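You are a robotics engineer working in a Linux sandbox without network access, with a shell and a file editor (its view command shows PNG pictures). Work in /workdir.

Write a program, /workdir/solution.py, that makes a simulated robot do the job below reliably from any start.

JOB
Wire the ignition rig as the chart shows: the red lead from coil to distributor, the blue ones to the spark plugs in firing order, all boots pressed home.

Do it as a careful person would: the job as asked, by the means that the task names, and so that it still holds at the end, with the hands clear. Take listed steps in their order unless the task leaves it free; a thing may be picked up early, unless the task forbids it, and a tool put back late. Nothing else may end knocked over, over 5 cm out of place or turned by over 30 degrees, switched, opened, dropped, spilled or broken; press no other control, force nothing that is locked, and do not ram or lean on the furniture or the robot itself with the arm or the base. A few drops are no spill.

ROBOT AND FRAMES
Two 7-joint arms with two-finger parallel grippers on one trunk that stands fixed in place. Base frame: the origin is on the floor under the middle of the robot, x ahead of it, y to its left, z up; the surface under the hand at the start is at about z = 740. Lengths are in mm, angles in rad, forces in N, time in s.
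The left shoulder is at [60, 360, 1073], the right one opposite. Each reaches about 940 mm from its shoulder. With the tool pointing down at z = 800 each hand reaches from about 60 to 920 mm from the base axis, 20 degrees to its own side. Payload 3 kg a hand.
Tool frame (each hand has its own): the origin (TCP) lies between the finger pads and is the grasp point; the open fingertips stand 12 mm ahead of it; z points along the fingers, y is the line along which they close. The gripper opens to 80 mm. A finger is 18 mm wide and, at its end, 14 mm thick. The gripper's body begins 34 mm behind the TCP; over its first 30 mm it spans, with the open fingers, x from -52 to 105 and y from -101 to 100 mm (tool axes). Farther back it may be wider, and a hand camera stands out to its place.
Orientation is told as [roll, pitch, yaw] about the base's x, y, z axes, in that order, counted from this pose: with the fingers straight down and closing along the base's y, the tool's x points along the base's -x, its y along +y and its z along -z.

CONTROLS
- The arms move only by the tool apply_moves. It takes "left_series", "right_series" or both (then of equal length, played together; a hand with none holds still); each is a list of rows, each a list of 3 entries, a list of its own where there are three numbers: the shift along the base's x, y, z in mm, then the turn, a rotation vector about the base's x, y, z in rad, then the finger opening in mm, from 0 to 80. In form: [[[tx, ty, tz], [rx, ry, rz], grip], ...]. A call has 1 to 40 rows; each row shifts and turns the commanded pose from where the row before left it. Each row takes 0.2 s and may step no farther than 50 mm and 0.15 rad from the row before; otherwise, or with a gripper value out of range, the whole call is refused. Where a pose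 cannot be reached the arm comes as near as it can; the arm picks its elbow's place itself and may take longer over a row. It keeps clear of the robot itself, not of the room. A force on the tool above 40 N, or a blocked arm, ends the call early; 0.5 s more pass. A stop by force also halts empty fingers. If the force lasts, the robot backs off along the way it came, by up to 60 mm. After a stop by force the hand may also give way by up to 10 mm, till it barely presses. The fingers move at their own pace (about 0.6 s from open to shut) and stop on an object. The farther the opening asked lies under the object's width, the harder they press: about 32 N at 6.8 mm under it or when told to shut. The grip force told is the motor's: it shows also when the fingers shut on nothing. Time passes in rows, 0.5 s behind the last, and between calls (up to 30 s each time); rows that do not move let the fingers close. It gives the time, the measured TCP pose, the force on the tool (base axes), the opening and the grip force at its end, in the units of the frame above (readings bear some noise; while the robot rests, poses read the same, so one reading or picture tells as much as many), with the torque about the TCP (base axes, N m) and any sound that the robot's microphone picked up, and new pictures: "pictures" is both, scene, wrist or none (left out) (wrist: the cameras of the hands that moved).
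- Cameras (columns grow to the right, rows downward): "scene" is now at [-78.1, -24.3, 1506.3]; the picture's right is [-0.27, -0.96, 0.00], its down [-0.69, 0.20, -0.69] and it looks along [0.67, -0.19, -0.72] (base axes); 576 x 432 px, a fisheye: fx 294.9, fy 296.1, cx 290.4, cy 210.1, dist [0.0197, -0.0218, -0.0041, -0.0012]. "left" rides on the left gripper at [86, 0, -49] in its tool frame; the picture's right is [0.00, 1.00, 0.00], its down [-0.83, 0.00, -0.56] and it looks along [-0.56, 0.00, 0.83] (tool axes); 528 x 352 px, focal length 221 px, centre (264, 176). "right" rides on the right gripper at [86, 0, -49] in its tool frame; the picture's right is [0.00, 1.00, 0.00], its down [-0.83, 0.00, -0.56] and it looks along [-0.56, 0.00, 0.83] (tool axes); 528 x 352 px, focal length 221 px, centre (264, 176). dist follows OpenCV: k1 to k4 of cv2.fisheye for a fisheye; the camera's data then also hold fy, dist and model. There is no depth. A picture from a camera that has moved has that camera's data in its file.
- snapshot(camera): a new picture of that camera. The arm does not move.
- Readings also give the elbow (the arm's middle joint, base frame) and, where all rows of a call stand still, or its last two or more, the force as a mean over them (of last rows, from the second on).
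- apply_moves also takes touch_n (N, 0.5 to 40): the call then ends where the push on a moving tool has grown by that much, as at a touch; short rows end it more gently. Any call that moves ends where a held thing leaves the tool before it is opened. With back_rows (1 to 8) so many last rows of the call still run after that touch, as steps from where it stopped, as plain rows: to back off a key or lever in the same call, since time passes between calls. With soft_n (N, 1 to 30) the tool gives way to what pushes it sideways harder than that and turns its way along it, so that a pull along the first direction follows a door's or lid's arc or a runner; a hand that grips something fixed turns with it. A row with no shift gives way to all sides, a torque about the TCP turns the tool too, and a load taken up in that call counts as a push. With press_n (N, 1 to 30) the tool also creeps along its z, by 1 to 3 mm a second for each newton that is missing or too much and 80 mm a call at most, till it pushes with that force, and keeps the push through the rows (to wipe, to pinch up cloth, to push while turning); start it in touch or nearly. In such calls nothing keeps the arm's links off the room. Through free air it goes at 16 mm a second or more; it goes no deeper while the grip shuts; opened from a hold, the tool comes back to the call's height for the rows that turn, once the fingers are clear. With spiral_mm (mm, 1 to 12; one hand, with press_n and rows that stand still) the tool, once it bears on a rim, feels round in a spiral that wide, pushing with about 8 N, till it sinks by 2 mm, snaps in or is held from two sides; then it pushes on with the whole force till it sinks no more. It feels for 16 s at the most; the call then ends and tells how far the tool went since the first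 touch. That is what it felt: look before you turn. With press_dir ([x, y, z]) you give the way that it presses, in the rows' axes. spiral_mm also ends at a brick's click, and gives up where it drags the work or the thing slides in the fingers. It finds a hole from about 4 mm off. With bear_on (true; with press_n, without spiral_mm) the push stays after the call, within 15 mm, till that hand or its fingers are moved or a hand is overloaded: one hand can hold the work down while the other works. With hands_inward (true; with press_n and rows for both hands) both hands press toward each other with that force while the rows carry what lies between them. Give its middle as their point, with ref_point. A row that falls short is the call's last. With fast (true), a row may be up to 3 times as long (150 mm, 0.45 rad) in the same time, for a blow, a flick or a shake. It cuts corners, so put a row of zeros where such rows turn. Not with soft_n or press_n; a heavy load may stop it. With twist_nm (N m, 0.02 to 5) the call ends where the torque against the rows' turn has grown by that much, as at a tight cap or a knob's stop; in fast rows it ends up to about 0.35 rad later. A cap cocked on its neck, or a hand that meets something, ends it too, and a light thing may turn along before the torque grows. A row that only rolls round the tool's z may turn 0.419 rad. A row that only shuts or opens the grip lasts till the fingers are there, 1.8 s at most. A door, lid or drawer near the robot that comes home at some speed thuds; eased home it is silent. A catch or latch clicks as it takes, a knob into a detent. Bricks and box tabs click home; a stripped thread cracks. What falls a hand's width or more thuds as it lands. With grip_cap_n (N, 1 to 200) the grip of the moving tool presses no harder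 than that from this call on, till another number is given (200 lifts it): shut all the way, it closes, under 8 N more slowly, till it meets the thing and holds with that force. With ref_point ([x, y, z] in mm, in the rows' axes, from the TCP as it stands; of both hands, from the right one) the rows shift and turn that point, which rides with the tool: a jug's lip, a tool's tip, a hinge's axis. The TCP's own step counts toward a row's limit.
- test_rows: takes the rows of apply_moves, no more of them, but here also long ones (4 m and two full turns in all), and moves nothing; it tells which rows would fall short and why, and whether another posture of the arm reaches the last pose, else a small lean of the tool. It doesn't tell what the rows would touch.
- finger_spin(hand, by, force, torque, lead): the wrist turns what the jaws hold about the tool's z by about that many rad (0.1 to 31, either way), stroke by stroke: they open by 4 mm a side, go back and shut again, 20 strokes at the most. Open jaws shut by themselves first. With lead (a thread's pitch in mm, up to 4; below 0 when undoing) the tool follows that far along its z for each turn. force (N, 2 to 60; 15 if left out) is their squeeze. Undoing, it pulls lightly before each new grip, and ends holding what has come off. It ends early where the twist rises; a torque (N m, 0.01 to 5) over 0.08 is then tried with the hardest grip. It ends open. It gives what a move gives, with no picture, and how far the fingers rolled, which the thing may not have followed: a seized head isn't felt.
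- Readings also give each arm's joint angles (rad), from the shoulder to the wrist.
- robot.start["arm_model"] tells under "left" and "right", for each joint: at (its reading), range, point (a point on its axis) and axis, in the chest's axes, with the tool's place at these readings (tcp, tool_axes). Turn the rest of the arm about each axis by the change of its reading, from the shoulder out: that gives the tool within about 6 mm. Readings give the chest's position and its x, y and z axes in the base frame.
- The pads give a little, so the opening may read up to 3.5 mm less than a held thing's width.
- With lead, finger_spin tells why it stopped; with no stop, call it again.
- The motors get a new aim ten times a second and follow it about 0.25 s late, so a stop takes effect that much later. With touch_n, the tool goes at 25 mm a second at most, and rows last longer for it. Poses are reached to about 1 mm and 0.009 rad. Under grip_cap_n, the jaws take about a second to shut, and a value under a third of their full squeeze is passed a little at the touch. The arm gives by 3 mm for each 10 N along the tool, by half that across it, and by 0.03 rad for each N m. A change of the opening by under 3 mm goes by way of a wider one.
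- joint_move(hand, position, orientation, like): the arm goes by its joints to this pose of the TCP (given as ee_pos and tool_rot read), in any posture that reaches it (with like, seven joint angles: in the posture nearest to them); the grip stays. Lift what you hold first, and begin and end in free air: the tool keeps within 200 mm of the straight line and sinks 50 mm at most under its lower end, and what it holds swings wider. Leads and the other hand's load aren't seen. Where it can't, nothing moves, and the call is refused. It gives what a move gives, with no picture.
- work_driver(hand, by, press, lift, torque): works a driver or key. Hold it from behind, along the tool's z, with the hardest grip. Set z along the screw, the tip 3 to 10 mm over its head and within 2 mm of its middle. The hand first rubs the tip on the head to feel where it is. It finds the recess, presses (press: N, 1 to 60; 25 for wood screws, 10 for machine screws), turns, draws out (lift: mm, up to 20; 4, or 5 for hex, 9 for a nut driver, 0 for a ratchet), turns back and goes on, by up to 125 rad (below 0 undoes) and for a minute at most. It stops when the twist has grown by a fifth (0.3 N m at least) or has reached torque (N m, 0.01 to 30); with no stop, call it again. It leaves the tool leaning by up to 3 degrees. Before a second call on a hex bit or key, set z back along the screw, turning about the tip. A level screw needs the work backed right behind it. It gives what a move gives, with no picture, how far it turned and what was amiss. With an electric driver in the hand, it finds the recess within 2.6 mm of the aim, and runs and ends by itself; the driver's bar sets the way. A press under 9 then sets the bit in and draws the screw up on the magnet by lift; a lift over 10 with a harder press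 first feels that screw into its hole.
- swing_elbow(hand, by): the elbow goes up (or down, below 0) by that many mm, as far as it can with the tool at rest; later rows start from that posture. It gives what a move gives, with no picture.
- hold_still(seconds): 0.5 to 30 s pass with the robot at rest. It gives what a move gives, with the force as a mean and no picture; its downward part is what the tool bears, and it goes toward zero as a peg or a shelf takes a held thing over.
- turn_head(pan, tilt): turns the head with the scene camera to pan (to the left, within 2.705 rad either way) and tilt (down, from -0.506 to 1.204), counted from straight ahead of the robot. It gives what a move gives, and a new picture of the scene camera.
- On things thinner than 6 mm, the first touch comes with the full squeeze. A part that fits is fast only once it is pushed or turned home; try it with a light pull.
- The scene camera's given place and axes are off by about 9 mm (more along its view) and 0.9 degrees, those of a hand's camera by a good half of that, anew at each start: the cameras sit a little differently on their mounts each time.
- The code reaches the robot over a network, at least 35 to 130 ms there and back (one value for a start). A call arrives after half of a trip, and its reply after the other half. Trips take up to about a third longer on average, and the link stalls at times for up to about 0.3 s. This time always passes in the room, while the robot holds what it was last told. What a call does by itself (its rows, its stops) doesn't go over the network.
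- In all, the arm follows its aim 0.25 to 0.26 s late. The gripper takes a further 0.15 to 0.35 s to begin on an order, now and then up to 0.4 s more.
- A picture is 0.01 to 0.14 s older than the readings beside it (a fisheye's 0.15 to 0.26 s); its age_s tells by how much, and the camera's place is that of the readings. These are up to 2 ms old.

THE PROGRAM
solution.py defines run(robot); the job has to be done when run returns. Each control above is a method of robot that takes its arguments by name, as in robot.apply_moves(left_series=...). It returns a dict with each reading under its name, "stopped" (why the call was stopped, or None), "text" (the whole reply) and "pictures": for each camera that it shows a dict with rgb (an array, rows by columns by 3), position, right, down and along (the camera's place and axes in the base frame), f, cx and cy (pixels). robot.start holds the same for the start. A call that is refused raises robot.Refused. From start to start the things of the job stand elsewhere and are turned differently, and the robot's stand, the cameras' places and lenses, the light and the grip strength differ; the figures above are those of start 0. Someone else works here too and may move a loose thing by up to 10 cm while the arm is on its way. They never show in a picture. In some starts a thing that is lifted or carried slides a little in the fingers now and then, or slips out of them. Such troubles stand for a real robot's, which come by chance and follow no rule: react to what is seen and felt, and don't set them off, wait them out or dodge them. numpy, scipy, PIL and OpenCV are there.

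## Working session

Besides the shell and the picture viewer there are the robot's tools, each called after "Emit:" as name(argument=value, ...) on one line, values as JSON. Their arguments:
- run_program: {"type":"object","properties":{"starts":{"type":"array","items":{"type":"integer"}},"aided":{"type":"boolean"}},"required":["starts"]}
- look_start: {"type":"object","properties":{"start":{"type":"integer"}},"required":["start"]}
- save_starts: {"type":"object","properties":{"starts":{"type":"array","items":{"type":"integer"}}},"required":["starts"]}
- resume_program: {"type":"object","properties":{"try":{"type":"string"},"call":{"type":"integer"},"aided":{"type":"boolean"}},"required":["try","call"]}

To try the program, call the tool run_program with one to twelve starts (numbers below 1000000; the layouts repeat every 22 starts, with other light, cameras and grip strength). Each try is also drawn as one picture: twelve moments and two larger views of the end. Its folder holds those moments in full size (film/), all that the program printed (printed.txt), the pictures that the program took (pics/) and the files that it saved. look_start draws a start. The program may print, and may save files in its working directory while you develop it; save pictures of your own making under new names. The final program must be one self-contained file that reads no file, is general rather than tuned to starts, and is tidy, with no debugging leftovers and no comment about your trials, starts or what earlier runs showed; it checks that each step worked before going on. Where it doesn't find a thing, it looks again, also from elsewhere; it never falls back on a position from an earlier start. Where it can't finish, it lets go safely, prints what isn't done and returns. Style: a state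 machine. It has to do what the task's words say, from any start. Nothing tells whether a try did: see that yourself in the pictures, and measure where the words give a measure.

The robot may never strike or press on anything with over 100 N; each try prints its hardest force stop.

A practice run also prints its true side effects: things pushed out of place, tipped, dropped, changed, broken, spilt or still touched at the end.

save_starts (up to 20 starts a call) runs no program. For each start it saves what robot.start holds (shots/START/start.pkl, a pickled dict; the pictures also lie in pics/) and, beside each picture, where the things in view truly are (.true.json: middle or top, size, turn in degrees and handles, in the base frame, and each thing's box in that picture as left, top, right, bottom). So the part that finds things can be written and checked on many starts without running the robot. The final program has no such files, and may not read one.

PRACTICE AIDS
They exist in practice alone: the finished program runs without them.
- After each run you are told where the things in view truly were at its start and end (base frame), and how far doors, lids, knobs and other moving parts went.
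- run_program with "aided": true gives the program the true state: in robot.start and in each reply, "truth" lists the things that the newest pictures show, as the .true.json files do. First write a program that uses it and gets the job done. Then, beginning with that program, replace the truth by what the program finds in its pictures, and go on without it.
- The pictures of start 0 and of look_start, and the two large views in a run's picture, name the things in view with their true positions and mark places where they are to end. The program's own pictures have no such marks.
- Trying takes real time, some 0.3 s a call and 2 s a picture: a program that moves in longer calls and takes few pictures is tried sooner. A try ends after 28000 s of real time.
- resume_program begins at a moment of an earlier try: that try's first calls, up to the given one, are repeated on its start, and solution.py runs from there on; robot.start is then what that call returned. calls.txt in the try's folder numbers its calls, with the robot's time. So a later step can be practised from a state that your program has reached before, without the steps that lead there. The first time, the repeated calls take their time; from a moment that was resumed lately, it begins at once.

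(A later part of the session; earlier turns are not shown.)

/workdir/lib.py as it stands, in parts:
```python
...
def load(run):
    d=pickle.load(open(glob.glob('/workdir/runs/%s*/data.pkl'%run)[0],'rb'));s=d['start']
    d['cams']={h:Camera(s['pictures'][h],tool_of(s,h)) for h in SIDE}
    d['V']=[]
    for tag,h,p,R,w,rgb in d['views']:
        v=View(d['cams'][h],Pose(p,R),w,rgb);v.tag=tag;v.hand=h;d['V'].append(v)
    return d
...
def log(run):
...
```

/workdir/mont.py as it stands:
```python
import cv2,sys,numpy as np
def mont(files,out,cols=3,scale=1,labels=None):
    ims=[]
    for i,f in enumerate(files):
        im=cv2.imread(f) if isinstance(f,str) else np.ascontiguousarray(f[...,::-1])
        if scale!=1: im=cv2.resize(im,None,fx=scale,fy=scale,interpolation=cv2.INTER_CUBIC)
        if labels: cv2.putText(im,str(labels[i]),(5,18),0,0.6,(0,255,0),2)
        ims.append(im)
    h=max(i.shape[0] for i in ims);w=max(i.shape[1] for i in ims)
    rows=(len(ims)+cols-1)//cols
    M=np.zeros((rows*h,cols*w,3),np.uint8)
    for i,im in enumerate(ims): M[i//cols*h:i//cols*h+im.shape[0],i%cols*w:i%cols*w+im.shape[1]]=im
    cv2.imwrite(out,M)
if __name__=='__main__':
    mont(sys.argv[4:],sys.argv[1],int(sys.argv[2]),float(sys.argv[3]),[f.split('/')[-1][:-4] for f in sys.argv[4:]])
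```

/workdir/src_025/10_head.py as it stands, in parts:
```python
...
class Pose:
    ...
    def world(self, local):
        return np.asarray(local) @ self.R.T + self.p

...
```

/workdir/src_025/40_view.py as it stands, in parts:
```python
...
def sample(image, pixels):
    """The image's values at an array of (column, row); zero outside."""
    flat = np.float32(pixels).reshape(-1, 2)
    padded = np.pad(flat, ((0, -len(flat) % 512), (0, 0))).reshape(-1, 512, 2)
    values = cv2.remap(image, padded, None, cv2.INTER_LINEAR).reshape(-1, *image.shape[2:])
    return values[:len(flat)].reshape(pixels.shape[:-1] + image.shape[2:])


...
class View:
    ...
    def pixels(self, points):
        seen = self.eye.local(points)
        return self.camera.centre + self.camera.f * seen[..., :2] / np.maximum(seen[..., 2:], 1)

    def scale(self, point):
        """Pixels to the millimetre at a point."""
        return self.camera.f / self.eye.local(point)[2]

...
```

```bash
cd /workdir && cat src/70_job.py; cat dev_hook.py; cat pv.py
```

```text
# ---------------------------------------------------------------- the state machine

class State(Enum):
    FIND_RIG = auto()
    SURVEY = auto()
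    CHOOSE = auto()
    GRASP = auto()
    CARRY = auto()
    SEAT = auto()
    RELEASE = auto()
    RECOVER = auto()
    DONE = auto()


class Job:
    """Looks at the whole table, does the next errand, and so on until the rig is wired."""

    MOST_SETBACKS, MOST_ERRANDS = 25, 45
    # Places over the table, in the rig's frame, from which it is surveyed: the usual ones, then two more sets.
    OUTLOOKS = [{"left": [(-30, 70), (-290, 190), (-40, 330), (-290, 450), (-10, 560), (-200, 670)],
                 "right": [(-250, 30), (-30, -70), (-260, -250)]},
                {"left": [(-170, 20), (-20, 200), (-220, 350), (-130, 520)], "right": [(-150, -130), (-40, -340)]},
                {"left": [(-300, 80), (-150, 230), (-20, 450)], "right": [(-90, 60), (-300, -110), (-170, -380)]}]

    def __init__(self, robot):
        self.link = Link(robot)
        self.arms = {name: Arm(self.link, name) for name in SIDE}
        self.head = balls(robot.start["pictures"]["scene"]["position"] + 110 * unit(grid(*[(-1, -0.3, 0.3, 1)] * 3)), 0)
        self.rig = self.scene = self.errand = self.held = None
        self.calibrated, self.seated, self.leads = False, set(), []
        self.ajar = {}  # the boots that sit on their posts without being home
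        self.free_ends = {}  # for each post with a half-wired lead, where the other boot was last seen
        self.tried, self.misses, self.furthest = Counter(), [], (-1, 0)
        self.setbacks = self.errands = 0

    def run(self):
        state = State.FIND_RIG
        while state is not State.DONE and self.setbacks < self.MOST_SETBACKS + 3:
            try:
                state = getattr(self, state.name.lower())()
            except Setback as setback:
                print("%s: %s" % (state.name.lower(), setback))
                self.setbacks += 1
                state = State.RECOVER
        undone = ["%s to the %s tower" % pair for pair in WIRING.items() if not (self.seated - set(self.ajar)).issuperset(pair)]
        print("Not done: " + "; ".join(undone) if undone else "All five leads are wired and pressed home.")

    # -- helpers

    def obstacles(self, arm, carried=None):
        parts = [self.head] + [other.balls() for other in self.arms.values() if arm and other is not arm]
        if self.rig is None:
            return Obstacles(parts, Rig.WALL)
        soft = [lead.balls() for lead in self.leads if carried not in (lead.boot, lead.far_boot)]
        return Obstacles(parts + [self.rig.balls], self.rig.frame.p[1] + Rig.WALL, soft)

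    def tour(self, hand, sights):
        """One hand's views for those of the sights (eye, target, roll) that it can get to."""
        arm, views = self.arms[hand], []
        obstacles = self.obstacles(arm)
        if arm.opening < 80:
            arm.grip(80)
        for eye, target, roll in sights:
            try:
                views.append(arm.look(np.array(eye, float), np.array(target, float), obstacles, roll))
            except Setback as setback:
                print("view left out: %s" % setback)
        arm.swing_to(arm.rest, obstacles)
        return views

    def doubt(self, boot, far_boot):
        """How badly it fits with what has been done and seen so far that two boots belong to one lead."""
        if far_boot.post:
            partner = next(name for name, tower in WIRING.items() if tower == far_boot.post)
            return -100 if boot.post == partner else 100 if boot.post else 10
        if boot.post in self.free_ends:
            slid = (far_boot.middle - self.free_ends[boot.post]) @ self.rig.frame.R
            return 20 * np.tanh((norm(np.minimum(slid, 2.5 * slid)) / 120) ** 2) - 15  # a lead springs one way only
        return 100 if boot is far_boot else 0

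    def make_out_leads(self, guess):
        """The leads in the newest survey; with `guess`, also those of which one boot is hidden."""
        scene, rig, leads = self.scene, self.rig, []
        self.ajar = {boot.post: boot for boot in map(scene.ajar, rig.posts.values()) if boot}
        seated = [rig.posts[name].seated() for name in sorted(self.seated - set(self.ajar))] + list(self.ajar.values())
        found = scene.loose_boots(rig, seated)
        for colour, count in (("red", 1), ("blue", 4)):
            mine = [boot for boot in seated if (boot.post in ("coil", "centre")) == (colour == "red")]
            boots = [boot for boot, cable in found if cable == colour]
            boots = [boot for boot in mine if len(boots + mine) <= 2 * count or scene.cable_at(boot)[1] > 0.25] + boots
            near = [boot for boot in boots if (boot.mould is ORANGE if colour == "blue" else boot.post != "centre")]
            far = [boot for boot in boots if boot.mould is BLACK and boot.post != "coil"]
            pairs = sorted(scene.pair_up(colour, near, far, rig.floor, self.doubt), key=lambda pair: pair[1])
            sure = [lead for lead, cost in pairs[:count] if cost < (45 if guess else 22)]
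            for boot in boots if guess else ():
                ends = [end for lead in sure for end in (lead.boot, lead.far_boot)]
                lone = all(norm(boot.middle - end.middle) > (1 if end.seen else 40) for end in ends)
                if lone and len(sure) < count and boot.post not in Rig.TOWERS:
                    sure.append(scene.follow(colour, boot, rig.floor, sure))
            leads += sure
        return leads

    def options(self):
        """The errands that would get on with the job, in groups, each group with a cost of its own."""
        errands = Errands(self.rig, self.leads, self.obstacles(None), self.misses)
        groups = [(-30, errands.anew(end)) for lead in self.leads for end in (lead, lead.reversed()) if end.boot.post in self.ajar]
        name = next((name for name in ("coil", "centre", "plug 2", "plug 4", "plug 3", "plug 1", *WIRING.values())
                     if name not in self.seated), None)
        if name in WIRING:
            groups += self.options_for_loose_leads(errands, name)
        for lead in self.leads:
            x, y, z = self.rig.frame.local(lead.far_boot.middle)
            if lead.boot.post and not lead.far_boot.post and (lead.far_boot.seen or z < 80):
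                if WIRING[lead.boot.post] == name:
                    groups += [(0, errands.to_tower(lead.reversed(), name)), (13, errands.to_free_spot(lead.reversed()))]
                elif name in Rig.PLUGS and x > -190 and y > 90:  # it has sprung back in front of the plugs
                    groups.append((-5, errands.to_free_spot(lead.reversed())))
        return groups

    def options_for_loose_leads(self, errands, name):
        """Clears the ground in front of the plugs, but for one lead that can be taken first, and then plugs a lead in."""
        loose = [lead.reversed() if lead.colour == "red" and lead.curl > 0 else lead for lead in self.leads if not lead.posts]
        blue = sorted((lead for lead in loose if lead.colour == "blue"), key=lambda lead: lead.boot.middle[1])
        intrusion = {lead: max(errands.intrusion(lead.balls()[:, :3]), 0) for lead in blue}
        in_the_way = [lead for lead in blue if intrusion[lead]]
        self.note_progress(len(in_the_way))
        first = [lead for lead in in_the_way if lead.tidy and self.rig.frame.local(lead.boot.middle)[1] > 130
                 and errands.crowding(Hold.on_boot(lead, BOOT_GRIPS[0])) < 3][:1]
        hindrance = min(sum(intrusion[lead] for lead in blue if lead not in first) / 2, 30)
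        to_clear = in_the_way if hindrance else []
        groups = [(0.5 * rank + 1.5 * lead.tidy, lead, errands.to_side(lead)) for rank, lead in enumerate(to_clear)]
        groups += [(4, lead, errands.to_side(lead, "make room"))
                   for lead in blue if to_clear and not intrusion[lead] and errands.sprawls(lead)]
        if len(to_clear) == 1 and to_clear[0].curl > 0 and not to_clear[0].crossed:
            groups.append((0, to_clear[0], errands.turn_over(to_clear[0])))
        ready = [lead for lead in loose if lead not in blue] if name == "coil" else first or blue
        for rank, lead in enumerate(ready):
            cost = 0.5 * rank + hindrance
            groups.append((cost + 6, lead, errands.to_side(lead)))
            if lead.curl < 0:
                groups.append((cost + 15 * lead.crossed, lead, errands.to_plug(lead, name)))
            elif not lead.crossed:
                groups.append((cost + 2, lead, errands.turn_over(lead)))
        burden = {lead: {other: lies_on(other.balls(), lead.balls()) for other in loose if other is not lead} for lead in loose}
        groups += [(5, other, errands.to_side(other)) for lead in to_clear + ready
                   for other, sure in burden[lead].items() if sure > 0.4 and other not in to_clear]
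        return [(cost + 7 * max(burden[lead].values(), default=0), group) for cost, lead, group in groups]

    def note_progress(self, in_the_way):
        """Kinds of errand that were tried cost more, until the job has got further than ever."""
        if (len(self.seated), -in_the_way) > self.furthest:
            self.furthest = len(self.seated), -in_the_way
            self.tried.clear()

    def check_grip(self, arm):
        hold = self.errand.hold
        size = 2 * (CABLE_RADIUS if hold.back else hold.lead.boot.mould.radius)
        if not size - 2.5 < arm.width < size + 2.5:
            raise Setback("the fingers stand %.1f mm apart, not %.0f" % (arm.width, size))

    def let_go(self, arm):
        """Opens a hand and draws it out from under the leads that may lie over it."""
        pose = arm.pose
        if arm.opening == 0:
            arm.grip(max(arm.width + 7, 21))
            arm.shift(-25 * pose.R[:, 2], 3)
        away = 35 * UP - 95 * across(pose.R[:, 2], UP)
        if self.rig and norm(pose.p - self.rig.posts["centre"].tip) < 90:
            away += 0.7 * (10 - self.rig.frame.local(pose.p)[0]) * self.rig.ahead
        arm.withdraw(away, self.obstacles(arm))

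    # -- states

    def find_rig(self):
        self.rig = None
        for arm in sorted(self.arms.values(), key=lambda arm: -arm.side * arm.pose.p[1]):
            arm.swing_to(arm.rest, self.obstacles(arm))
        y = (-110, 60, -280)[self.setbacks % 3]
        views = [view for hand, side in SIDE.items() for view in self.tour(
            hand, [((560, y + side * aside, TABLE + 430), (660, y, TABLE + 50), 0) for aside in (170, 30)])]
        place, clear = Scene(views).distributor()
        if clear < 0.4:
            raise Setback("the distributor is not in sight")
        self.rig = Rig(Pose(place, np.eye(3)))
        self.arms["right"].rest[0] = Arm.REST[0] - 0.55 * ramp(-place[1], 40, 210)  # room for the left arm
        sights = [((-10, 10, 290), (0, 0), 1.6), ((-70, 30, 290), (-60, 40), 1.2), ((0, 80, 290), (0, 0), 0.6),
                  ((-20, 20, 290), (-70, 10), 0), ((-50, 40, 300), (0, 0), -0.9), ((-90, 40, 470), (0, -30), 0),
                  ((-40, 130, 450), (-80, -20), 0.9)]
        for hand, side in SIDE.items():
            views += self.tour(hand, [(place + np.multiply(eye, (1, side, 1)), place + (x, side * y, Rig.TOWER_HEIGHT), roll)
                                      for eye, (x, y), roll in sights])
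        for arm in self.arms.values():
            arm.camera.balance(views, place + grid(range(-330, -60, 10), range(-400, 500, 10), [0]))
        corners = place + grid((-40, 40), (-40, 40), [Rig.TOWER_HEIGHT])
        frame, misfit = calibrate([view for view in views if sample(view.unhidden, view.pixels(corners)).all()],
                                  self.rig.frame)
        if misfit > 0.8:
            raise Setback("the towers do not show clearly")
        self.rig, self.calibrated = Rig(frame), True
        return State.SURVEY

    def survey(self):
        views, world = [], self.rig.frame.world
        for outlooks in self.OUTLOOKS:
            for hand, places in outlooks.items():
                near_only = not views and self.seated.issuperset(Rig.PLUGS)
                sights = [([x, y, 420], [0.3 * x - 105, y - 90 * SIDE[hand], 0]) for x, y in places if y < 400 or not near_only]
                if "centre" in self.seated and outlooks is self.OUTLOOKS[0]:
                    sights.insert(0, ([0, 200 * SIDE[hand], 300], [-20, 0, 120]))
                views += self.tour(hand, [(world(eye), world(target), 0) for eye, target in sights])
            self.scene = Scene(views)
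            leads = self.make_out_leads(guess=outlooks is not self.OUTLOOKS[0])
            if len(leads) == 5:
                self.seated = set().union(*(lead.posts for lead in leads))
                break
        self.leads = leads
        self.free_ends.update({lead.boot.post: lead.far_boot.middle for lead in leads if lead.boot.post and lead.far_boot.seen})
        return State.DONE if len(self.seated) == len(self.rig.posts) and not self.ajar else State.CHOOSE

    def choose(self):
        """Finds the cheapest errand that an arm can do. A group is worked out, and an errand planned, in its turn."""
        if self.errands >= self.MOST_ERRANDS:
            return State.DONE
        obstacles = {hand: self.obstacles(arm) for hand, arm in self.arms.items()}
        count, planned = itertools.count(), Counter()
        queue = sorted((cost, next(count), group) for cost, group in self.options())
        while queue:
            cost, _, entry = heapq.heappop(queue)
            if not isinstance(entry, Errand):
                for errand in entry:
                    heapq.heappush(queue, (cost + errand.cost + 2.5 * self.tried[errand.kind], next(count), errand))
            elif entry.routes:
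                self.errand = entry
                self.tried[entry.kind] += 1
                self.errands += 1
                return State.GRASP
            elif planned[entry.kind, entry.hand, id(entry.hold)] < 4:
                planned[entry.kind, entry.hand, id(entry.hold)] += 1
                arm = self.arms[entry.hand]
                entry.routes = arm.plan(entry.approach() + entry.legs, entry.hold.opening, obstacles[arm.name], from_here=False)
                if entry.routes:
                    cramped = 6 * max(0.3 - arm.joints.leeway(np.vstack(entry.routes)).min(), 0)
                    heapq.heappush(queue, (cost + cramped, next(count), entry))
        raise Setback("no hand can take the next lead; %d leads are in sight" % len(self.leads))

    def grasp(self):
        arm, hold = self.arms[self.errand.hand], self.errand.hold
        lead, views = hold.lead, []
        obstacles = self.obstacles(arm, lead.boot)
        self.misses.append(hold.pose.p)
        arm.grip(hold.opening)
        arm.swing_to(self.errand.routes[0][0], obstacles)
        for route in self.errand.routes[:2]:
            arm.follow(route, obstacles)
            views.append(arm.picture())
        pose, boot, self.held = hold.pose, lead.boot, None
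        if hold.back:
            near = lead.path[norm(lead.path - pose.p) < 30]
            if Scene(views[1:]).support(lead.colour, near).mean() < 0.5:
                raise Setback("the cable is no longer where it was")
        elif not boot.post:
            boot, _ = Scene(self.scene.views + views * 2).fit(lead.boot, 2.0)
            if Scene(views[1:]).contrast(boot.mould, boot.mouth[None], boot.axis[None])[0] < 0.25:
                raise Setback("the boot is no longer where it was")
            pose = Hold.on_boot(replace(lead, boot=boot), hold.grip).pose
        arm.place(pose.shifted(hold.side * 20))
        arm.shift(pose.p - arm.pose.p, 8, touch_n=10)
        if norm(pose.p - arm.pose.p) > 8:
            raise Setback("a finger has come down on something")
        arm.grip(0)
        self.check_grip(arm)
        self.misses.pop()
        self.free_ends.pop(lead.far_boot.post, None)
        if not hold.back:
            pose = arm.pose
            self.held = Boot(boot.mould, pose.local(boot.mouth) * [1, 0, 1], unit(boot.axis @ pose.R * [1, 0, 1]))
        return State.SEAT if boot.post else State.CARRY

    def carry(self):
        arm, hold, (way, *laying) = self.arms[self.errand.hand], self.errand.hold, self.errand.routes[2:]
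        obstacles = self.obstacles(arm, hold.lead.boot)
        if arm.shift(UP * 40 + 0.4 * hold.swerve, 4, touch_n=5 + max(arm.reading("force")[2], 0))["stopped"]:
            self.check_grip(arm)
            self.misses += [hold.pose.p] * 2
            raise Snag("the lead does not come up freely")
        arm.follow(way, obstacles, stride=700 if laying else 110 if self.errand.post else 50)
        self.check_grip(arm)
        if laying:
            self.link.call("hold_still", seconds=3.0)  # the hanging lead stops swinging
            arm.follow(laying[0], obstacles, stride=75)
            self.check_grip(arm)
        return State.SEAT if self.errand.post else State.RELEASE

    def seat(self):
        """Presses the boot on till it snaps. The cable may have tilted it in the fingers, so several tilts are tried."""
        arm, post = self.arms[self.errand.hand], self.errand.post
        pinch, planned = self.held.behind_mouth(post.mould.hold), self.errand.legs[-1][-1].R
        for tilt in (0.05, 0.17, -0.1) if post.name in Rig.TOWERS else (0, -0.1, 0.15):
            tilted = turn([0, tilt * self.errand.hold.grip.facing, 0])
            mouth, R = pinch + tilted @ (self.held.mouth - pinch), planned @ tilted.T
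            if self.obstacles(arm).hand_gap(Pose(post.seated().mouth - R @ mouth, R), arm.width) < 2:
                R = planned
            goal = Pose(post.tip - R @ mouth, R)
            arm.place(goal.shifted(-3 * post.axis))
            reply = arm.shift([0, 0, 0], 5, press_n=22, press_dir=post.axis.tolist(), spiral_mm=5)
            if "snap" in str(reply.get("heard")):
                self.seated.add(post.name)
                self.note_progress(0)
                return State.RELEASE
            arm.shift(((goal.p - arm.pose.p) @ post.axis - 10) * post.axis, 5)
            self.check_grip(arm)
        raise Setback("the boot does not go home on the %s" % post.name)

    def release(self):
        self.free_ends.update(self.errand.parking)
        self.let_go(self.arms[self.errand.hand])
        self.errand = None
        return State.SURVEY

    def recover(self):
        """Takes what a hand still holds back the way it came, lays it down and clears the hands."""
        errand, self.errand = self.errand, None
        if errand:
            arm, hold = self.arms[errand.hand], errand.hold
            if arm.opening == 0 and arm.width > 3 and arm.pose.p[2] > hold.pose.p[2] + 15:
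                if norm(arm.pose.p - hold.pose.p) > 60:
                    arm.retrace(np.vstack(errand.routes[2:]), self.obstacles(arm, hold.lead.boot))
                arm.place(hold.pose.shifted(UP * 8))
        for arm in self.arms.values():
            self.let_go(arm)
        if self.setbacks >= self.MOST_SETBACKS:
            return State.DONE
        return State.SURVEY if self.calibrated else State.FIND_RIG


def run(robot):
    Job(robot).run()


# ---- practice instrumentation
import pickle,time
np.set_printoptions(precision=1,suppress=True,linewidth=200)
def run(robot):
    global print
    lines=[];say=print;print=lambda *a:lines.append(' '.join(map(str,a)))
    Job.MOST_SETBACKS,Job.MOST_ERRANDS=LIMITS
    J=Job(robot);out=[];ev=[];tag=['find_rig'];T=[None];n=[0];t0=time.time()
    rel=lambda p:(np.array(p)-J.rig.frame.p).round().astype(int).tolist()
    def true_near(p,col):
        c=[t for t in T[0] or [] if col in t['name'] and 'boot' in t['name']]
        return min(c,key=lambda t:norm(np.array(t['centre'])-p)) if c else None
    call=Link.call
    def call2(self,control,**k):
        n[0]+=1
        try: r=call(self,control,**k)
        except Setback:
            if 'like' in k: print('     #%d refused'%n[0],J.arms[k['hand']].q.round(2).tolist(),np.round(k['like'],2).tolist(),np.round(k['position']))
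            raise
        if 'press_n' in k and 'snap' not in str(r.get('heard')): print('     #%d spiral'%n[0],[l for l in r['text'].split('\n') if 'went' in l or 'stopped' in l])
        if control=='snapshot': T[0]=r.get('truth')
        if r.get('heard') not in (None,'','snap') or r.get('stopped') and 'press_n' not in k: print('     #%d %s heard=%s stopped=%s'%(n[0],control,r.get('heard'),str(r.get('stopped'))[:70] if 'press_n' not in k else ''))
        for h in SIDE:
            if control!='snapshot' and norm(np.array(r[h+'_force']))>5: print('     #%d force'%n[0],h,r[h+'_force'],rel(r[h+'_ee_pos']) if J.rig else '')
        return r
    Link.call=call2
    pic=Arm.picture
    def pic2(self):
        v=pic(self);out.append((tag[0],self.name,v.tool.p,v.tool.R,v.width,cv2.imencode('.png',v.rgb)[1],T[0]));return v
    Arm.picture=pic2
    def inhand(label):
        e=J.errand;a=J.arms[e.hand];tag[0]='%s%d'%(label,J.errands);a.picture()
        if J.held:
            ev.append((label,len(out)-1,J.held.mould.colour,J.held.mouth,J.held.axis))
            t=true_near(a.pose.p,J.held.mould.colour)
            if t and (norm(a.pose.local(t['centre'])-J.held.middle)>3 or abs(t['tilt']-np.degrees(np.arccos(abs(a.pose.R@J.held.axis)[2])))>9): print('    %s w %.1f true-held %s tilt %d vs %.0f'%(label,a.width,a.pose.local(t['centre'])-J.held.middle,t['tilt'],np.degrees(np.arccos(abs(a.pose.R@J.held.axis)[2]))))
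    def wrap(name):
        f=getattr(Job,name)
        def g(self):
            tag[0]='%s%d'%(name,self.errands);c=time.process_time();k=len(out)
            if name=='survey': ev.append(('state',n[0],set(self.seated),{},self.errands))
            at=n[0];r=f(self);c=time.process_time()-c
            if name=='find_rig': print('rig',self.rig.frame.p,np.degrees(rotvec(self.rig.frame.R)[2]).round(2))
            if name=='survey':
                print('  S%d #%d t%.0f views %d cpu %.0f'%(self.errands,at,self.link.readings['time_s'],len(out)-k,c),' | '.join(l.colour[0]+' '+'-'.join(b.post or '?'*(not b.seen)+'%d,%d,%d@%.0f'%(*rel(b.middle),np.degrees(np.arctan2(b.axis[1],b.axis[0]))) for b in (l.boot,l.far_boot))+('' if l.posts else 'X'*int(l.crossed))+'RL'[int(l.curl>0)] for l in self.leads if len(l.posts)<2))
                ev.append(('leads',self.errands,[(l.colour,l.path,[(b.mould.colour,b.mouth,b.axis,b.post) for b in(l.boot,l.far_boot)]) for l in self.leads]))
                TT=[t for o in out[k:] for t in o[6] or [] if 'boot' in t['name']]
                off={n_:min(norm(np.array(t['centre'])-self.rig.posts[n_].seated().middle) for t in TT) for n_ in self.seated} if TT else {}
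                if any(v>2 for v in off.values()): print('    OFF',{a:round(float(v),1) for a,v in off.items() if v>2})
                if self.ajar: print('    AJAR',{a:np.round(self.scene.shortfall(self.rig.posts[a]),2).tolist() for a in self.ajar})
                if STOP(self): return State.DONE
            if name=='choose' and r is State.GRASP:
                e=self.errand;print('E%d %s %s %s grip %.2f back %d cost %.1f from %s to %s cpu %.0f'%(self.errands,e.kind,e.post.name if e.post else '',e.hand,e.hold.grip.lean*e.hold.grip.facing,e.hold.back,e.cost,rel(e.hold.pose.p),rel(e.legs[-1][-1].p),c))
            if name=='grasp' and T[0]: inhand('gripped')
            if name=='carry' and T[0]: inhand('carried')
            return r
        setattr(Job,name,g)
    for s in State:
        if s is not State.DONE: wrap(s.name.lower())
    try:
        if RESUME:
            R=pickle.loads(RESUME);J.rig=Rig(Pose(*R['frame']));J.calibrated=True;_,n[0],J.seated,J.last_seen,J.errands=R['state']
            for h,a in J.arms.items(): a.camera.mount=Pose(*R['cams'][h][:2]);a.camera.white=R['cams'][h][2];a.opening=50.
            Job.find_rig=lambda self:State.SURVEY
        J.run()
    finally:
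        print('sim %.0f real %.0f cpu %.0f setbacks %d errands %d'%(J.link.readings['time_s'],time.time()-t0,time.process_time(),J.setbacks,J.errands))
        open('log.txt','w').write('\n'.join(lines)+'\n');say('\n'.join(l[:100] for l in lines[-2:]))
        if J.rig: pickle.dump(dict(views=out,ev=ev,frame=(J.rig.frame.p,J.rig.frame.R),start=dict(robot.start),cams={h:(a.camera.mount.p,a.camera.mount.R,a.camera.white) for h,a in J.arms.items()}),open('log.pkl','wb'))
RESUME=None
LIMITS=8,23
STOP=lambda J:False
from lib import *
run=sys.argv[1];ims=[];D={}
y0,y1=(int(v) for v in sys.argv[2].split(','))
for a in sys.argv[3:]:
    s,k=map(int,a.split(':'))
    if s not in D: D={s:log('%s_start%d'%(run,s))}
    d=D[s];im=plan_view([full(l) for l in sorted(d['L'][k],key=lambda l:(l.colour=='blue',l.boot.post or 'z'))],d['C'],.8,y0,y1)[:-40];cv2.putText(im,a,(im.shape[1]-70,345),0,.6,(255,255,255));ims.append(im)
mont(ims,'v/a.png',max(1500//ims[0].shape[1],1))
```

```bash
cd /workdir && export OMP_NUM_THREADS=1 && python pv.py 025 -300,500 79:7 79:8 79:9 79:10 79:19 79:22 81:8 81:11 81:13 && grep "^  S\|^E" runs/025_start79/log.txt | cut -c1-260
```

```text
Traceback (most recent call last):
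  File "/workdir/pv.py", line 7, in <module>
    d=D[s];im=plan_view([full(l) for l in sorted(d['L'][k],key=lambda l:(l.colour=='blue',l.boot.post or 'z'))],d['C'],.8,y0,y1)[:-40];cv2.putText(im,a,(im.shape[1]-70,345),0,.6,(255,255,255));ims.append(im)
              ~~~~~~~~~^^^^^^^^^^^^^^^^^^^^^^^^^^^^^^^^^^^^^^^^^^^^^^^^^^^^^^^^^^^^^^^^^^^^^^^^^^^^^^^^^^^^^^^^^^^^^^^^^^^^^^^^^
  File "/workdir/lib.py", line 34, in plan_view
    im=np.full((int(500*s),int((y0-y1)*s),3),30,np.uint8)
ValueError: negative dimensions are not allowed
```

View /workdir/v/a.png

```text
The path /workdir/v/a.png does not exist. Please provide a valid path.
```

```bash
cd /workdir && export OMP_NUM_THREADS=1 && python pv.py 025 420,-200 79:7 79:8 79:9 79:10 79:19 79:22 81:8 81:11 81:13 && grep "^  S\|^E" runs/025_start79/log.txt | cut -c1-260
```

```text
  S0 #50 t98 views 9 cpu 6 r -146,-140,9@18--126,-203,9@19R | b -129,8,8@12--111,-56,9@11R | b -201,215,8@37--155,165,9@38R | b -160,329,8@26--125,272,9@25R | b -67,161,8@-23--89,98,9@-25R
E1 aside  left grip -0.20 back 0 cost 0.9 from [-129, 8, 16] to [-9, 658, 19] cpu 5
  S1 #103 t185 views 9 cpu 5 r -146,-140,9@18--127,-203,9@18R | b -160,329,8@26--125,272,9@26R | b -201,215,8@37--155,165,9@39R | b -8,656,11@-1--1,576,9@-7R | b -67,160,8@-23--90,98,9@-25R
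E2 aside  left grip 0.35 back 0 cost 2.9 from [-91, 99, 17] to [-18, 443, 19] cpu 3
  S2 #155 t268 views 9 cpu 5 r -146,-140,9@16--126,-203,9@18R | b -6,520,10@-7--14,442,9@-10R | b -200,215,8@37--156,166,9@38R | b -159,329,8@26--125,272,9@27R | b -9,656,12@-0--1,576,9@-8R
E3 aside  left grip 0.35 back 0 cost 2.4 from [-159, 329, 16] to [-85, 398, 19] cpu 2
  S3 #207 t350 views 9 cpu 5 r -146,-140,9@17--126,-203,9@19R | b -7,520,10@-7--15,443,9@-11R | b -8,656,11@-1--1,576,9@-7R | b -82,398,8@-2--71,323,9@-7R | b -201,215,8@37--156,166,9@38R
E4 seat coil right grip 0.35 back 0 cost 0.0 from [-148, -140, 17] to [-73, -120, 53] cpu 0
  S4 #261 t434 views 9 cpu 5 r coil--170,-287,9@-58R | b -6,520,10@-6--14,442,9@-10R | b -9,656,11@-1-0,576,9@-11R | b -201,215,8@37--156,166,9@38R | b -82,398,8@-1--71,323,9@-6R
E5 seat centre right grip 0.72 back 0 cost 0.0 from [-171, -285, 17] to [0, -7, 149] cpu 1
  S5 #309 t518 views 11 cpu 4 b -7,520,10@-7--15,443,9@-11R | b -8,656,10@-1--1,576,9@-7R | b -83,398,8@-1--71,323,9@-5R | b -201,215,8@37--156,166,9@38R
E6 seat plug 2 left grip 0.35 back 0 cost 0.0 from [-201, 215, 16] to [-90, 229, 53] cpu 0
  S6 #367 t604 views 11 cpu 5 b plug 2--269,40,9@-88R | b -7,520,10@-6--14,443,9@-13R | b -82,398,8@-2--71,323,9@-7R | b -8,656,11@-2-0,577,9@-9R
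E7 seat plug 4 left grip 0.35 back 0 cost 0.0 from [-82, 398, 16] to [-90, 137, 53] cpu 0
  S7 #427 t695 views 11 cpu 6 b plug 2--265,40,9@-89R | b plug 4--274,-43,9@-88R | b -6,520,11@-7--14,442,9@-12R | b -8,656,10@-2--1,576,9@-9R
E8 seat plug 3 left grip 0.35 back 0 cost 0.0 from [-6, 520, 18] to [-89, 183, 52] cpu 1
  S8 #487 t787 views 11 cpu 6 b plug 2--264,39,9@-89R | b plug 4--274,-43,9@-88R | b plug 3--192,-9,9@-84R | b -8,656,11@-0--1,576,9@-6R
E9 seat plug 1 left grip -0.20 back 0 cost 2.8 from [-8, 656, 19] to [-91, 275, 52] cpu 2
  S9 #553 t892 views 8 cpu 6 b plug 2--264,39,9@-88R | b plug 4--274,-43,9@-90R | b plug 3--189,-12,9@-83R | b plug 1--89,147,9@-24R
E10 seat near left left grip 0.72 back 0 cost 13.2 from [-91, 148, 17] to [-22, 30, 149] cpu 1
  S10 #597 t966 views 8 cpu 6 b plug 2--261,40,9@-88R | b plug 4--273,-44,9@-91R | b plug 3--178,11,9@-76R | b plug 1--84,147,9@-26R
E11 draw by cable  right grip 0.05 back 46 cost 4.8 from [-126, 170, 14] to [-267, 136, 23] cpu 1
  S11 #633 t1024 views 8 cpu 5 b plug 1--83,147,9@-28R | b plug 2--260,40,9@-89R | b plug 4--272,-45,9@-91R | b plug 3--177,9,9@-76R
E12 seat anew plug 4 left grip 0.35 back 0 cost 0.0 from [-49, 137, 52] to [-75, 137, 52] cpu 1
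  S12 #673 t1086 views 8 cpu 6 b plug 4--271,-45,9@-89R | b plug 2--260,41,9@-89R | b plug 1--83,148,9@-28R | b plug 3--176,9,9@-78R
E13 seat near left left grip 0.72 back 0 cost 17.0 from [-84, 149, 17] to [-22, 30, 149] cpu 1
  S13 #710 t1144 views 8 cpu 6 b plug 2--258,41,9@-90R | b plug 4--271,-45,9@-92R | b plug 1--83,147,9@-27R | b plug 3--175,8,9@-76R
E14 seat anew plug 4 left grip 0.35 back 0 cost 0.0 from [-49, 137, 52] to [-75, 137, 52] cpu 1
  S14 #750 t1208 views 8 cpu 6 b plug 2--259,40,9@-89R | b plug 1--83,147,9@-27R | b plug 4--269,-46,9@-88R | b plug 3--175,8,9@-76R
E15 draw by cable  right grip 0.05 back 34 cost 4.9 from [-115, 164, 15] to [-266, 99, 23] cpu 1
  S15 #787 t1264 views 8 cpu 6 b plug 4--267,-47,9@-90R | b plug 1--83,148,9@-29R | b plug 3--173,7,9@-75R | b plug 2--257,40,9@-88R
E16 draw by cable  right grip 0.05 back 46 cost 6.0 from [-125, 170, 14] to [-267, 111, 23] cpu 1
  S16 #831 t1330 views 8 cpu 6 b plug 4--265,-46,9@-89R | b plug 2--256,41,9@-87R | b plug 3--165,29,9@-79R | b plug 1--80,151,9@-28R
E17 seat near left left grip 0.72 back 0 cost 14.8 from [-81, 152, 17] to [-22, 30, 149] cpu 1
  S17 #868 t1393 views 8 cpu 6 b plug 4--265,-47,9@-91R | b plug 3--164,32,9@-78R | b plug 2--254,41,9@-86R | b plug 1--80,151,9@-27R
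E18 seat anew plug 4 left grip 0.35 back 0 cost 0.0 from [-49, 137, 51] to [-75, 137, 52] cpu 1
  S18 #908 t1458 views 8 cpu 5 b plug 1--80,151,9@-27R | b plug 4--261,-44,9@-86R | b plug 2--254,42,9@-87R | b plug 3--162,31,9@-79R
E19 draw by cable  right grip 0.05 back 106 cost 3.2 from [-174, 202, 13] to [-269, 196, 23] cpu 1
  S19 #957 t1529 views 8 cpu 5 b plug 2--254,41,9@-87R | b plug 4--261,-45,9@-89R | b plug 3--185,45,9@-78R | b plug 1--60,215,9@12R
E20 seat near left left grip 0.72 back 0 cost 12.5 from [-62, 215, 17] to [-22, 30, 149] cpu 1
  S20 #992 t1590 views 8 cpu 5 b plug 2--253,41,9@-86R | b plug 4--261,-45,9@-90R | b plug 1--60,215,9@13R | b plug 3--185,42,9@-79R
E21 seat near left left grip 0.72 back 0 cost 15.5 from [-62, 215, 17] to [-22, 30, 149] cpu 1
  S21 #1027 t1646 views 8 cpu 6 b plug 4--260,-45,9@-90R | b plug 2--253,41,9@-87R | b plug 1--60,215,9@14R | b plug 3--184,41,9@-80R
E22 draw by cable  right grip 0.05 back 70 cost 4.8 from [-130, 200, 13] to [-268, 160, 23] cpu 1
  S22 #1077 t1718 views 8 cpu 5 b plug 4--261,-45,9@-88R | b plug 2--252,42,9@-87R | b plug 1--226,103,11@-55R | b plug 3--167,23,9@-73R
E23 seat near left left grip 0.72 back 0 cost 6.1 from [-227, 104, 19] to [-22, 30, 149] cpu 2
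  S23 #1127 t1801 views 8 cpu 5 b plug 2--252,41,9@-85R | b plug 4--261,-45,9@-89R | b plug 3--167,22,9@-73R
E24 seat far left left grip 0.72 back 0 cost 15.6 from [-168, 24, 17] to [21, 30, 149] cpu 1
  S24 #1180 t1887 views 8 cpu 5 b plug 2--251,42,9@-85R | b plug 4--261,-45,9@-88R
E25 seat far right right grip 0.72 back 0 cost 6.3 from [-261, -43, 17] to [22, -30, 149] cpu 0
  S25 #1231 t1965 views 8 cpu 6 b plug 2--252,42,9@-85R
E26 seat near right right grip 0.72 back 0 cost 12.2 from [-252, 44, 17] to [-22, -30, 149] cpu 0
  S26 #1281 t2042 views 8 cpu 5 
```

View /workdir/v/a.png

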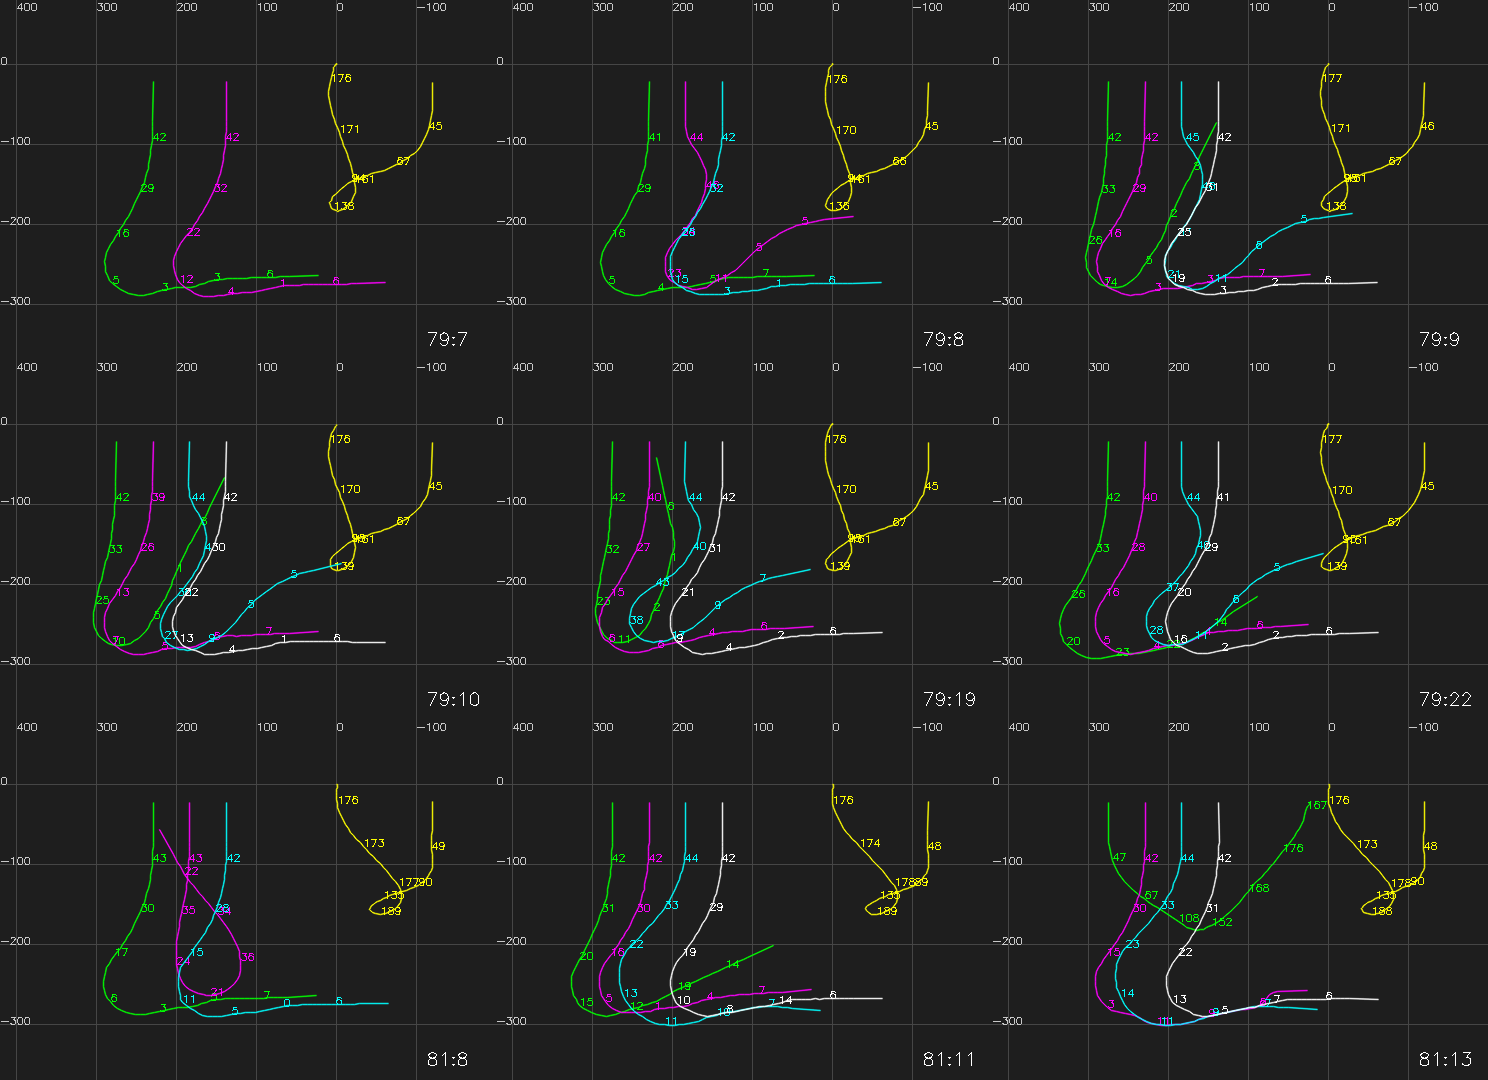

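```bash
cd /workdir && export OMP_NUM_THREADS=1 && cat lib.py | head -60; ls shots | head -50 | tr '\n' ' '; ls shots/0 shots/0/pics; python - <<'E'
import json
for t in json.load(open('shots/0/pics/000_scene.true.json')):
    if 'boot' not in str(t.get('name')): print(str(t)[:260])
E
python t13.py 025
```

```text
import glob,pickle,time,sys
exec(''.join(open(f).read() for f in sorted(glob.glob('/workdir/src/*.py'))))
from mont import mont
np.set_printoptions(precision=2,suppress=True,linewidth=200)
def tool_of(r,h): return Pose(np.array(r[h+'_ee_pos'],float),Rotation.from_euler('xyz',r[h+'_tool_rot']).as_matrix()@Arm.FLIP)
def load(run):
    d=pickle.load(open(glob.glob('/workdir/runs/%s*/data.pkl'%run)[0],'rb'));s=d['start']
    d['cams']={h:Camera(s['pictures'][h],tool_of(s,h)) for h in SIDE}
    d['V']=[]
    for tag,h,p,R,w,rgb in d['views']:
        v=View(d['cams'][h],Pose(p,R),w,rgb);v.tag=tag;v.hand=h;d['V'].append(v)
    return d
def crop(im,c,r,s):
    M=np.array([[s,0,(r-c[0])*s],[0,s,(r-c[1])*s]],float)
    return cv2.warpAffine(im,M,(int(2*r*s),int(2*r*s)),flags=cv2.INTER_CUBIC)
def prep(run):
    d=load(run);inv=lambda v:(np.abs(v.pixels(d['cap']+[0,0,118])-[264,125])<[230,105]).all()
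    F,m=calibrate([v for v in d['V'] if v.tag in('cal','find','post','survey') and inv(v)],Pose(d['cap'],np.eye(3)))
    d['rig']=Rig(F);print(F.p,m)
    for h,c in d['cams'].items():
        P=F.world(grid(range(-330,-60,10),range(-400,500,10),[0]))
        c.white=np.median(np.vstack([sample(np.float32(v.rgb),v.pixels(P))[sample(v.unhidden,v.pixels(P))==1] for v in d['V'][:28] if v.hand==h]),0)
    return d
def cmp(b,T,C):
    t=min((t for t in T if 'boot' in t['name']),key=lambda t:norm(np.array(t['centre'])-b.middle))
    y=np.degrees(np.arctan2(b.axis[1],b.axis[0]))
    return '%s %s err %s yaw %.0f err %.1f tilt %.0f/%d'%(b.mould.colour[:3],(b.middle-C).round(),(b.middle-t['centre']).round(1),y,(y-t['yaw'])%180-90,np.degrees(np.arcsin(b.axis[2])),90-t['tilt'])
COL=[(255,255,0),(0,255,0),(255,0,255),(0,255,255),(255,255,255),(255,128,0)]
def draw(v,paths,s=1.5):
    im=cv2.resize(v.rgb,None,fx=s,fy=s)
    for p,c in zip(paths,COL*3): cv2.polylines(im,[np.int32(((v.pixels(p)+.5)*s-.5)*16)],False,c,1,cv2.LINE_AA,4)
    return im
def plan_view(paths,C,s=1.0,y0=450,y1=-350):
    im=np.full((int(500*s),int((y0-y1)*s),3),30,np.uint8)
    for x in range(-400,100,100): im[int((80-x)*s)]=70;cv2.putText(im,str(x),(0,int((80-x)*s)),0,.35,(200,200,200))
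    for y in range((y1//100+1)*100,y0,100): im[:,int((y0-y)*s)]=70;cv2.putText(im,str(y),(int((y0-y)*s),10),0,.35,(200,200,200))
    for p,c in zip(paths,COL*3):
        p=p-C;q=np.int32(np.column_stack([y0-p[:,1],80-p[:,0]])*s);cv2.polylines(im,[q],False,c,1,cv2.LINE_AA)
        for k in range(5,len(p),11): cv2.putText(im,'%d'%p[k,2],tuple(q[k].tolist()),0,.35,c)
    return im
class FakeRobot:
    class Refused(Exception): pass
    def __init__(s,start): s.start=start
def fakejob(start,rig):
    J=Job(FakeRobot(start));J.rig=rig;r=J.link.readings=dict(start)
    for h,a in J.arms.items():
        P=a.joints.pose(a.REST);r[h+'_joint angles']=a.REST;r[h+'_ee_pos']=P.p;r[h+'_tool_rot']=Rotation.from_matrix(P.R@a.FLIP).as_euler('xyz')
    return J
def tell(J):
    e=J.errand;rel=lambda p:(p-J.rig.frame.p).round()
    print(e.kind,e.post.name if e.post else '',e.hand,e.hold.grip.lean*e.hold.grip.facing,e.hold.back,round(e.cost,1),rel(e.hold.pose.p),rel(e.legs[-1][-1].p))
def log(run):
    d=pickle.load(open(sorted(glob.glob('/workdir/runs/%s/log.pkl'%run))[-1],'rb'));s=d['start']
    if 'arm_model' not in s or 'left' not in s['pictures']: s=d['start']=pickle.load(open('/workdir/shots/0/start.pkl','rb'))
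    C={h:Camera(s['pictures'][h],tool_of(s,h)) for h in SIDE}
    for h,c in C.items(): c.mount=Pose(*d['cams'][h][:2]);c.white=d['cams'][h][2]
    d['V']=[];d['rig']=Rig(Pose(*d['frame']));d['C']=d['frame'][0]
    for tag,h,p,R,w,png,T in d['views']:
        v=View(C[h],Pose(p,R),w,cv2.imdecode(png,1));v.tag=tag;v.hand=h;v.T=T;d['V'].append(v)
    M={'black':BLACK,'orange':ORANGE}
0 1 10 11 12 13 14 15 16 17 18 19 2 20 21 22 23 24 25 26 27 28 29 3 30 31 32 33 34 35 36 37 38 39 4 5 6 7 8 9 shots/0:
pics
start.pkl

shots/0/pics:
000_left.json
000_left.png
000_left.true.json
000_right.json
000_right.png
000_right.true.json
000_scene.json
000_scene.png
000_scene.true.json
centre      66 err 0.7..3.5 clear>0.46 sup>0.20 | empty 30 clear<0.22 sup<0.01
coil        70 err -0.2..1.5 clear>0.54 sup>0.52 | empty 26 clear<0.66 sup<0.14
far left    24 err 0.7..4.1 clear>0.11 sup>0.48 | empty 72 clear<0.18 sup<0.10
far right   13 err 0.3..3.7 clear>0.18 sup>0.50 | empty 83 clear<0.50 sup<0.13
near left   27 err -0.9..1.8 clear>0.24 sup>0.21 | empty 69 clear<0.15 sup<0.01
near right  12 err -1.4..1.4 clear>0.10 sup>0.52 | empty 84 clear<0.49 sup<0.08
plug 1      43 err -1.2..1.2 clear>0.79 sup>0.94 | empty 53 clear<0.00 sup<0.02
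plug 2      59 err -1.0..1.5 clear>0.79 sup>0.82 | empty 37 clear<0.00 sup<0.00
plug 3      48 err -0.7..1.5 clear>0.76 sup>0.81 | empty 48 clear<0.00 sup<0.03
plug 4      55 err -0.7..1.7 clear>0.66 sup>0.81 | empty 41 clear<0.16 sup<0.22
far right False [99.   14.46  0.37  0.  ] ('start66', 6)
coil False [99.   13.05  0.53  0.  ] ('start66', 4)
coil False [99.   12.93  0.49  0.  ] ('start66', 2)
far right False [99.   14.81  0.33  0.  ] ('start67', 7)
coil False [99.   13.97  0.56  0.  ] ('start67', 7)
far right False [99.   14.71  0.33  0.  ] ('start67', 5)
coil False [99.   13.86  0.59  0.  ] ('start67', 5)
coil False [99.   13.99  0.53  0.  ] ('start67', 3)
coil False [99.   13.53  0.59  0.  ] ('start71', 5)
coil False [99.   13.46  0.5   0.  ] ('start71', 3)
coil False [99.   13.73  0.51  0.  ] ('start71', 1)
far right False [99.   14.8   0.44  0.  ] ('start73', 5)
coil False [99.   13.91  0.52  0.  ] ('start73', 5)
far right False [99.   14.65  0.5   0.  ] ('start73', 3)
coil False [99.   13.56  0.52  0.  ] ('start73', 3)
coil False [99.   13.45  0.52  0.  ] ('start73', 1)
far right False [99.   14.7   0.37  0.  ] ('start75', 5)
near right False [99.   14.26  0.3   0.  ] ('start75', 5)
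coil False [99.   13.35  0.53  0.  ] ('start75', 5)
coil False [99.   12.65  0.58  0.06] ('start75', 3)
coil False [99.   13.52  0.53  0.  ] ('start76', 8)
coil False [99.   13.82  0.61  0.  ] ('start76', 6)
coil False [99.   13.83  0.5   0.  ] ('start76', 4)
coil False [99.   13.28  0.58  0.  ] ('start80', 7)
coil False [99.   13.2   0.57  0.  ] ('start80', 5)
far right False [99.   14.85  0.43  0.  ] ('start83', 6)
coil False [99.   13.79  0.66  0.  ] ('start83', 6)
far right False [99.  15.   0.3  0. ] ('start83', 4)
coil False [99.   14.09  0.58  0.14] ('start83', 4)
far right False [99.   15.    0.31  0.  ] ('start83', 2)
coil False [99.   14.06  0.54  0.13] ('start83', 2)
near right False [99.    8.03  0.48  0.  ] ('start86', 6)
near right False [99.    6.78  0.49  0.  ] ('start86', 4)
coil False [99.   13.17  0.58  0.  ] ('start86', 4)
near right False [99.    5.74  0.48  0.  ] ('start86', 2)
coil False [99.   13.34  0.62  0.  ] ('start86', 2)
far right False [99.   14.81  0.43  0.  ] ('start87', 4)
coil False [99.   12.44  0.59  0.  ] ('start87', 4)
coil False [99.   13.35  0.56  0.  ] ('start87', 2)
coil False [99.   13.5   0.59  0.  ] ('start87', 0)Traceback (most recent call last):
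  File "<stdin>", line 3, in <module>
AttributeError: 'str' object has no attribute 'get'
```

```bash
cd /workdir && export OMP_NUM_THREADS=1 && ls runs | grep "^02[345]" | tr '\n' ' '; cat > t14.py <<'E'
from lib import *
seen={}
for f in sorted(glob.glob('runs/02[0-9]_start*'),reverse=True):
    s=int(f.split('start')[1])
    if s%22 in seen: continue
    try: d=log(f[5:])
    except Exception as e: continue
    F=d['rig'].frame
    # chart plane: x=62+0.5z approx
    ys=np.arange(400,-90,-1.3);zs=np.arange(270,0,-1.3)
    P=F.world(np.array([[[75+0.5*z,y,z] for y in ys] for z in zs]))
    V=[v for v in d['V'] if v.tag in('find_rig','survey0')]
    v=max(V,key=lambda v:sample(v.unhidden,v.pixels(P)).mean()*min(v.scale(P[100,180]),1)**.3)
    im=sample(v.rgb,v.pixels(P)).copy();cv2.putText(im,'%d (L%d)'%(s,s%22),(3,15),0,.5,(255,0,0));seen[s%22]=im
print(sorted(seen));mont([seen[k] for k in sorted(seen)],'v/a.png',4)
E
python t14.py
```

```text
023_start0 023_start1 023_start10 023_start11 023_start13 023_start14 023_start18 023_start19 023_start21 023_start6 023_start7 023_start8 024_start46 024_start47 024_start48 024_start49 024_start53 024_start54 024_start56 024_start57 024_start59 024_start60 024_start61 024_start64 025_start66 025_start67 025_start71 025_start73 025_start75 025_start76 025_start79 025_start80 025_start81 025_start83 025_start86 025_start87 [0, 1, 2, 3, 4, 5, 6, 7, 8, 9, 10, 11, 12, 13, 14, 15, 16, 17, 18, 19, 20, 21]
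```

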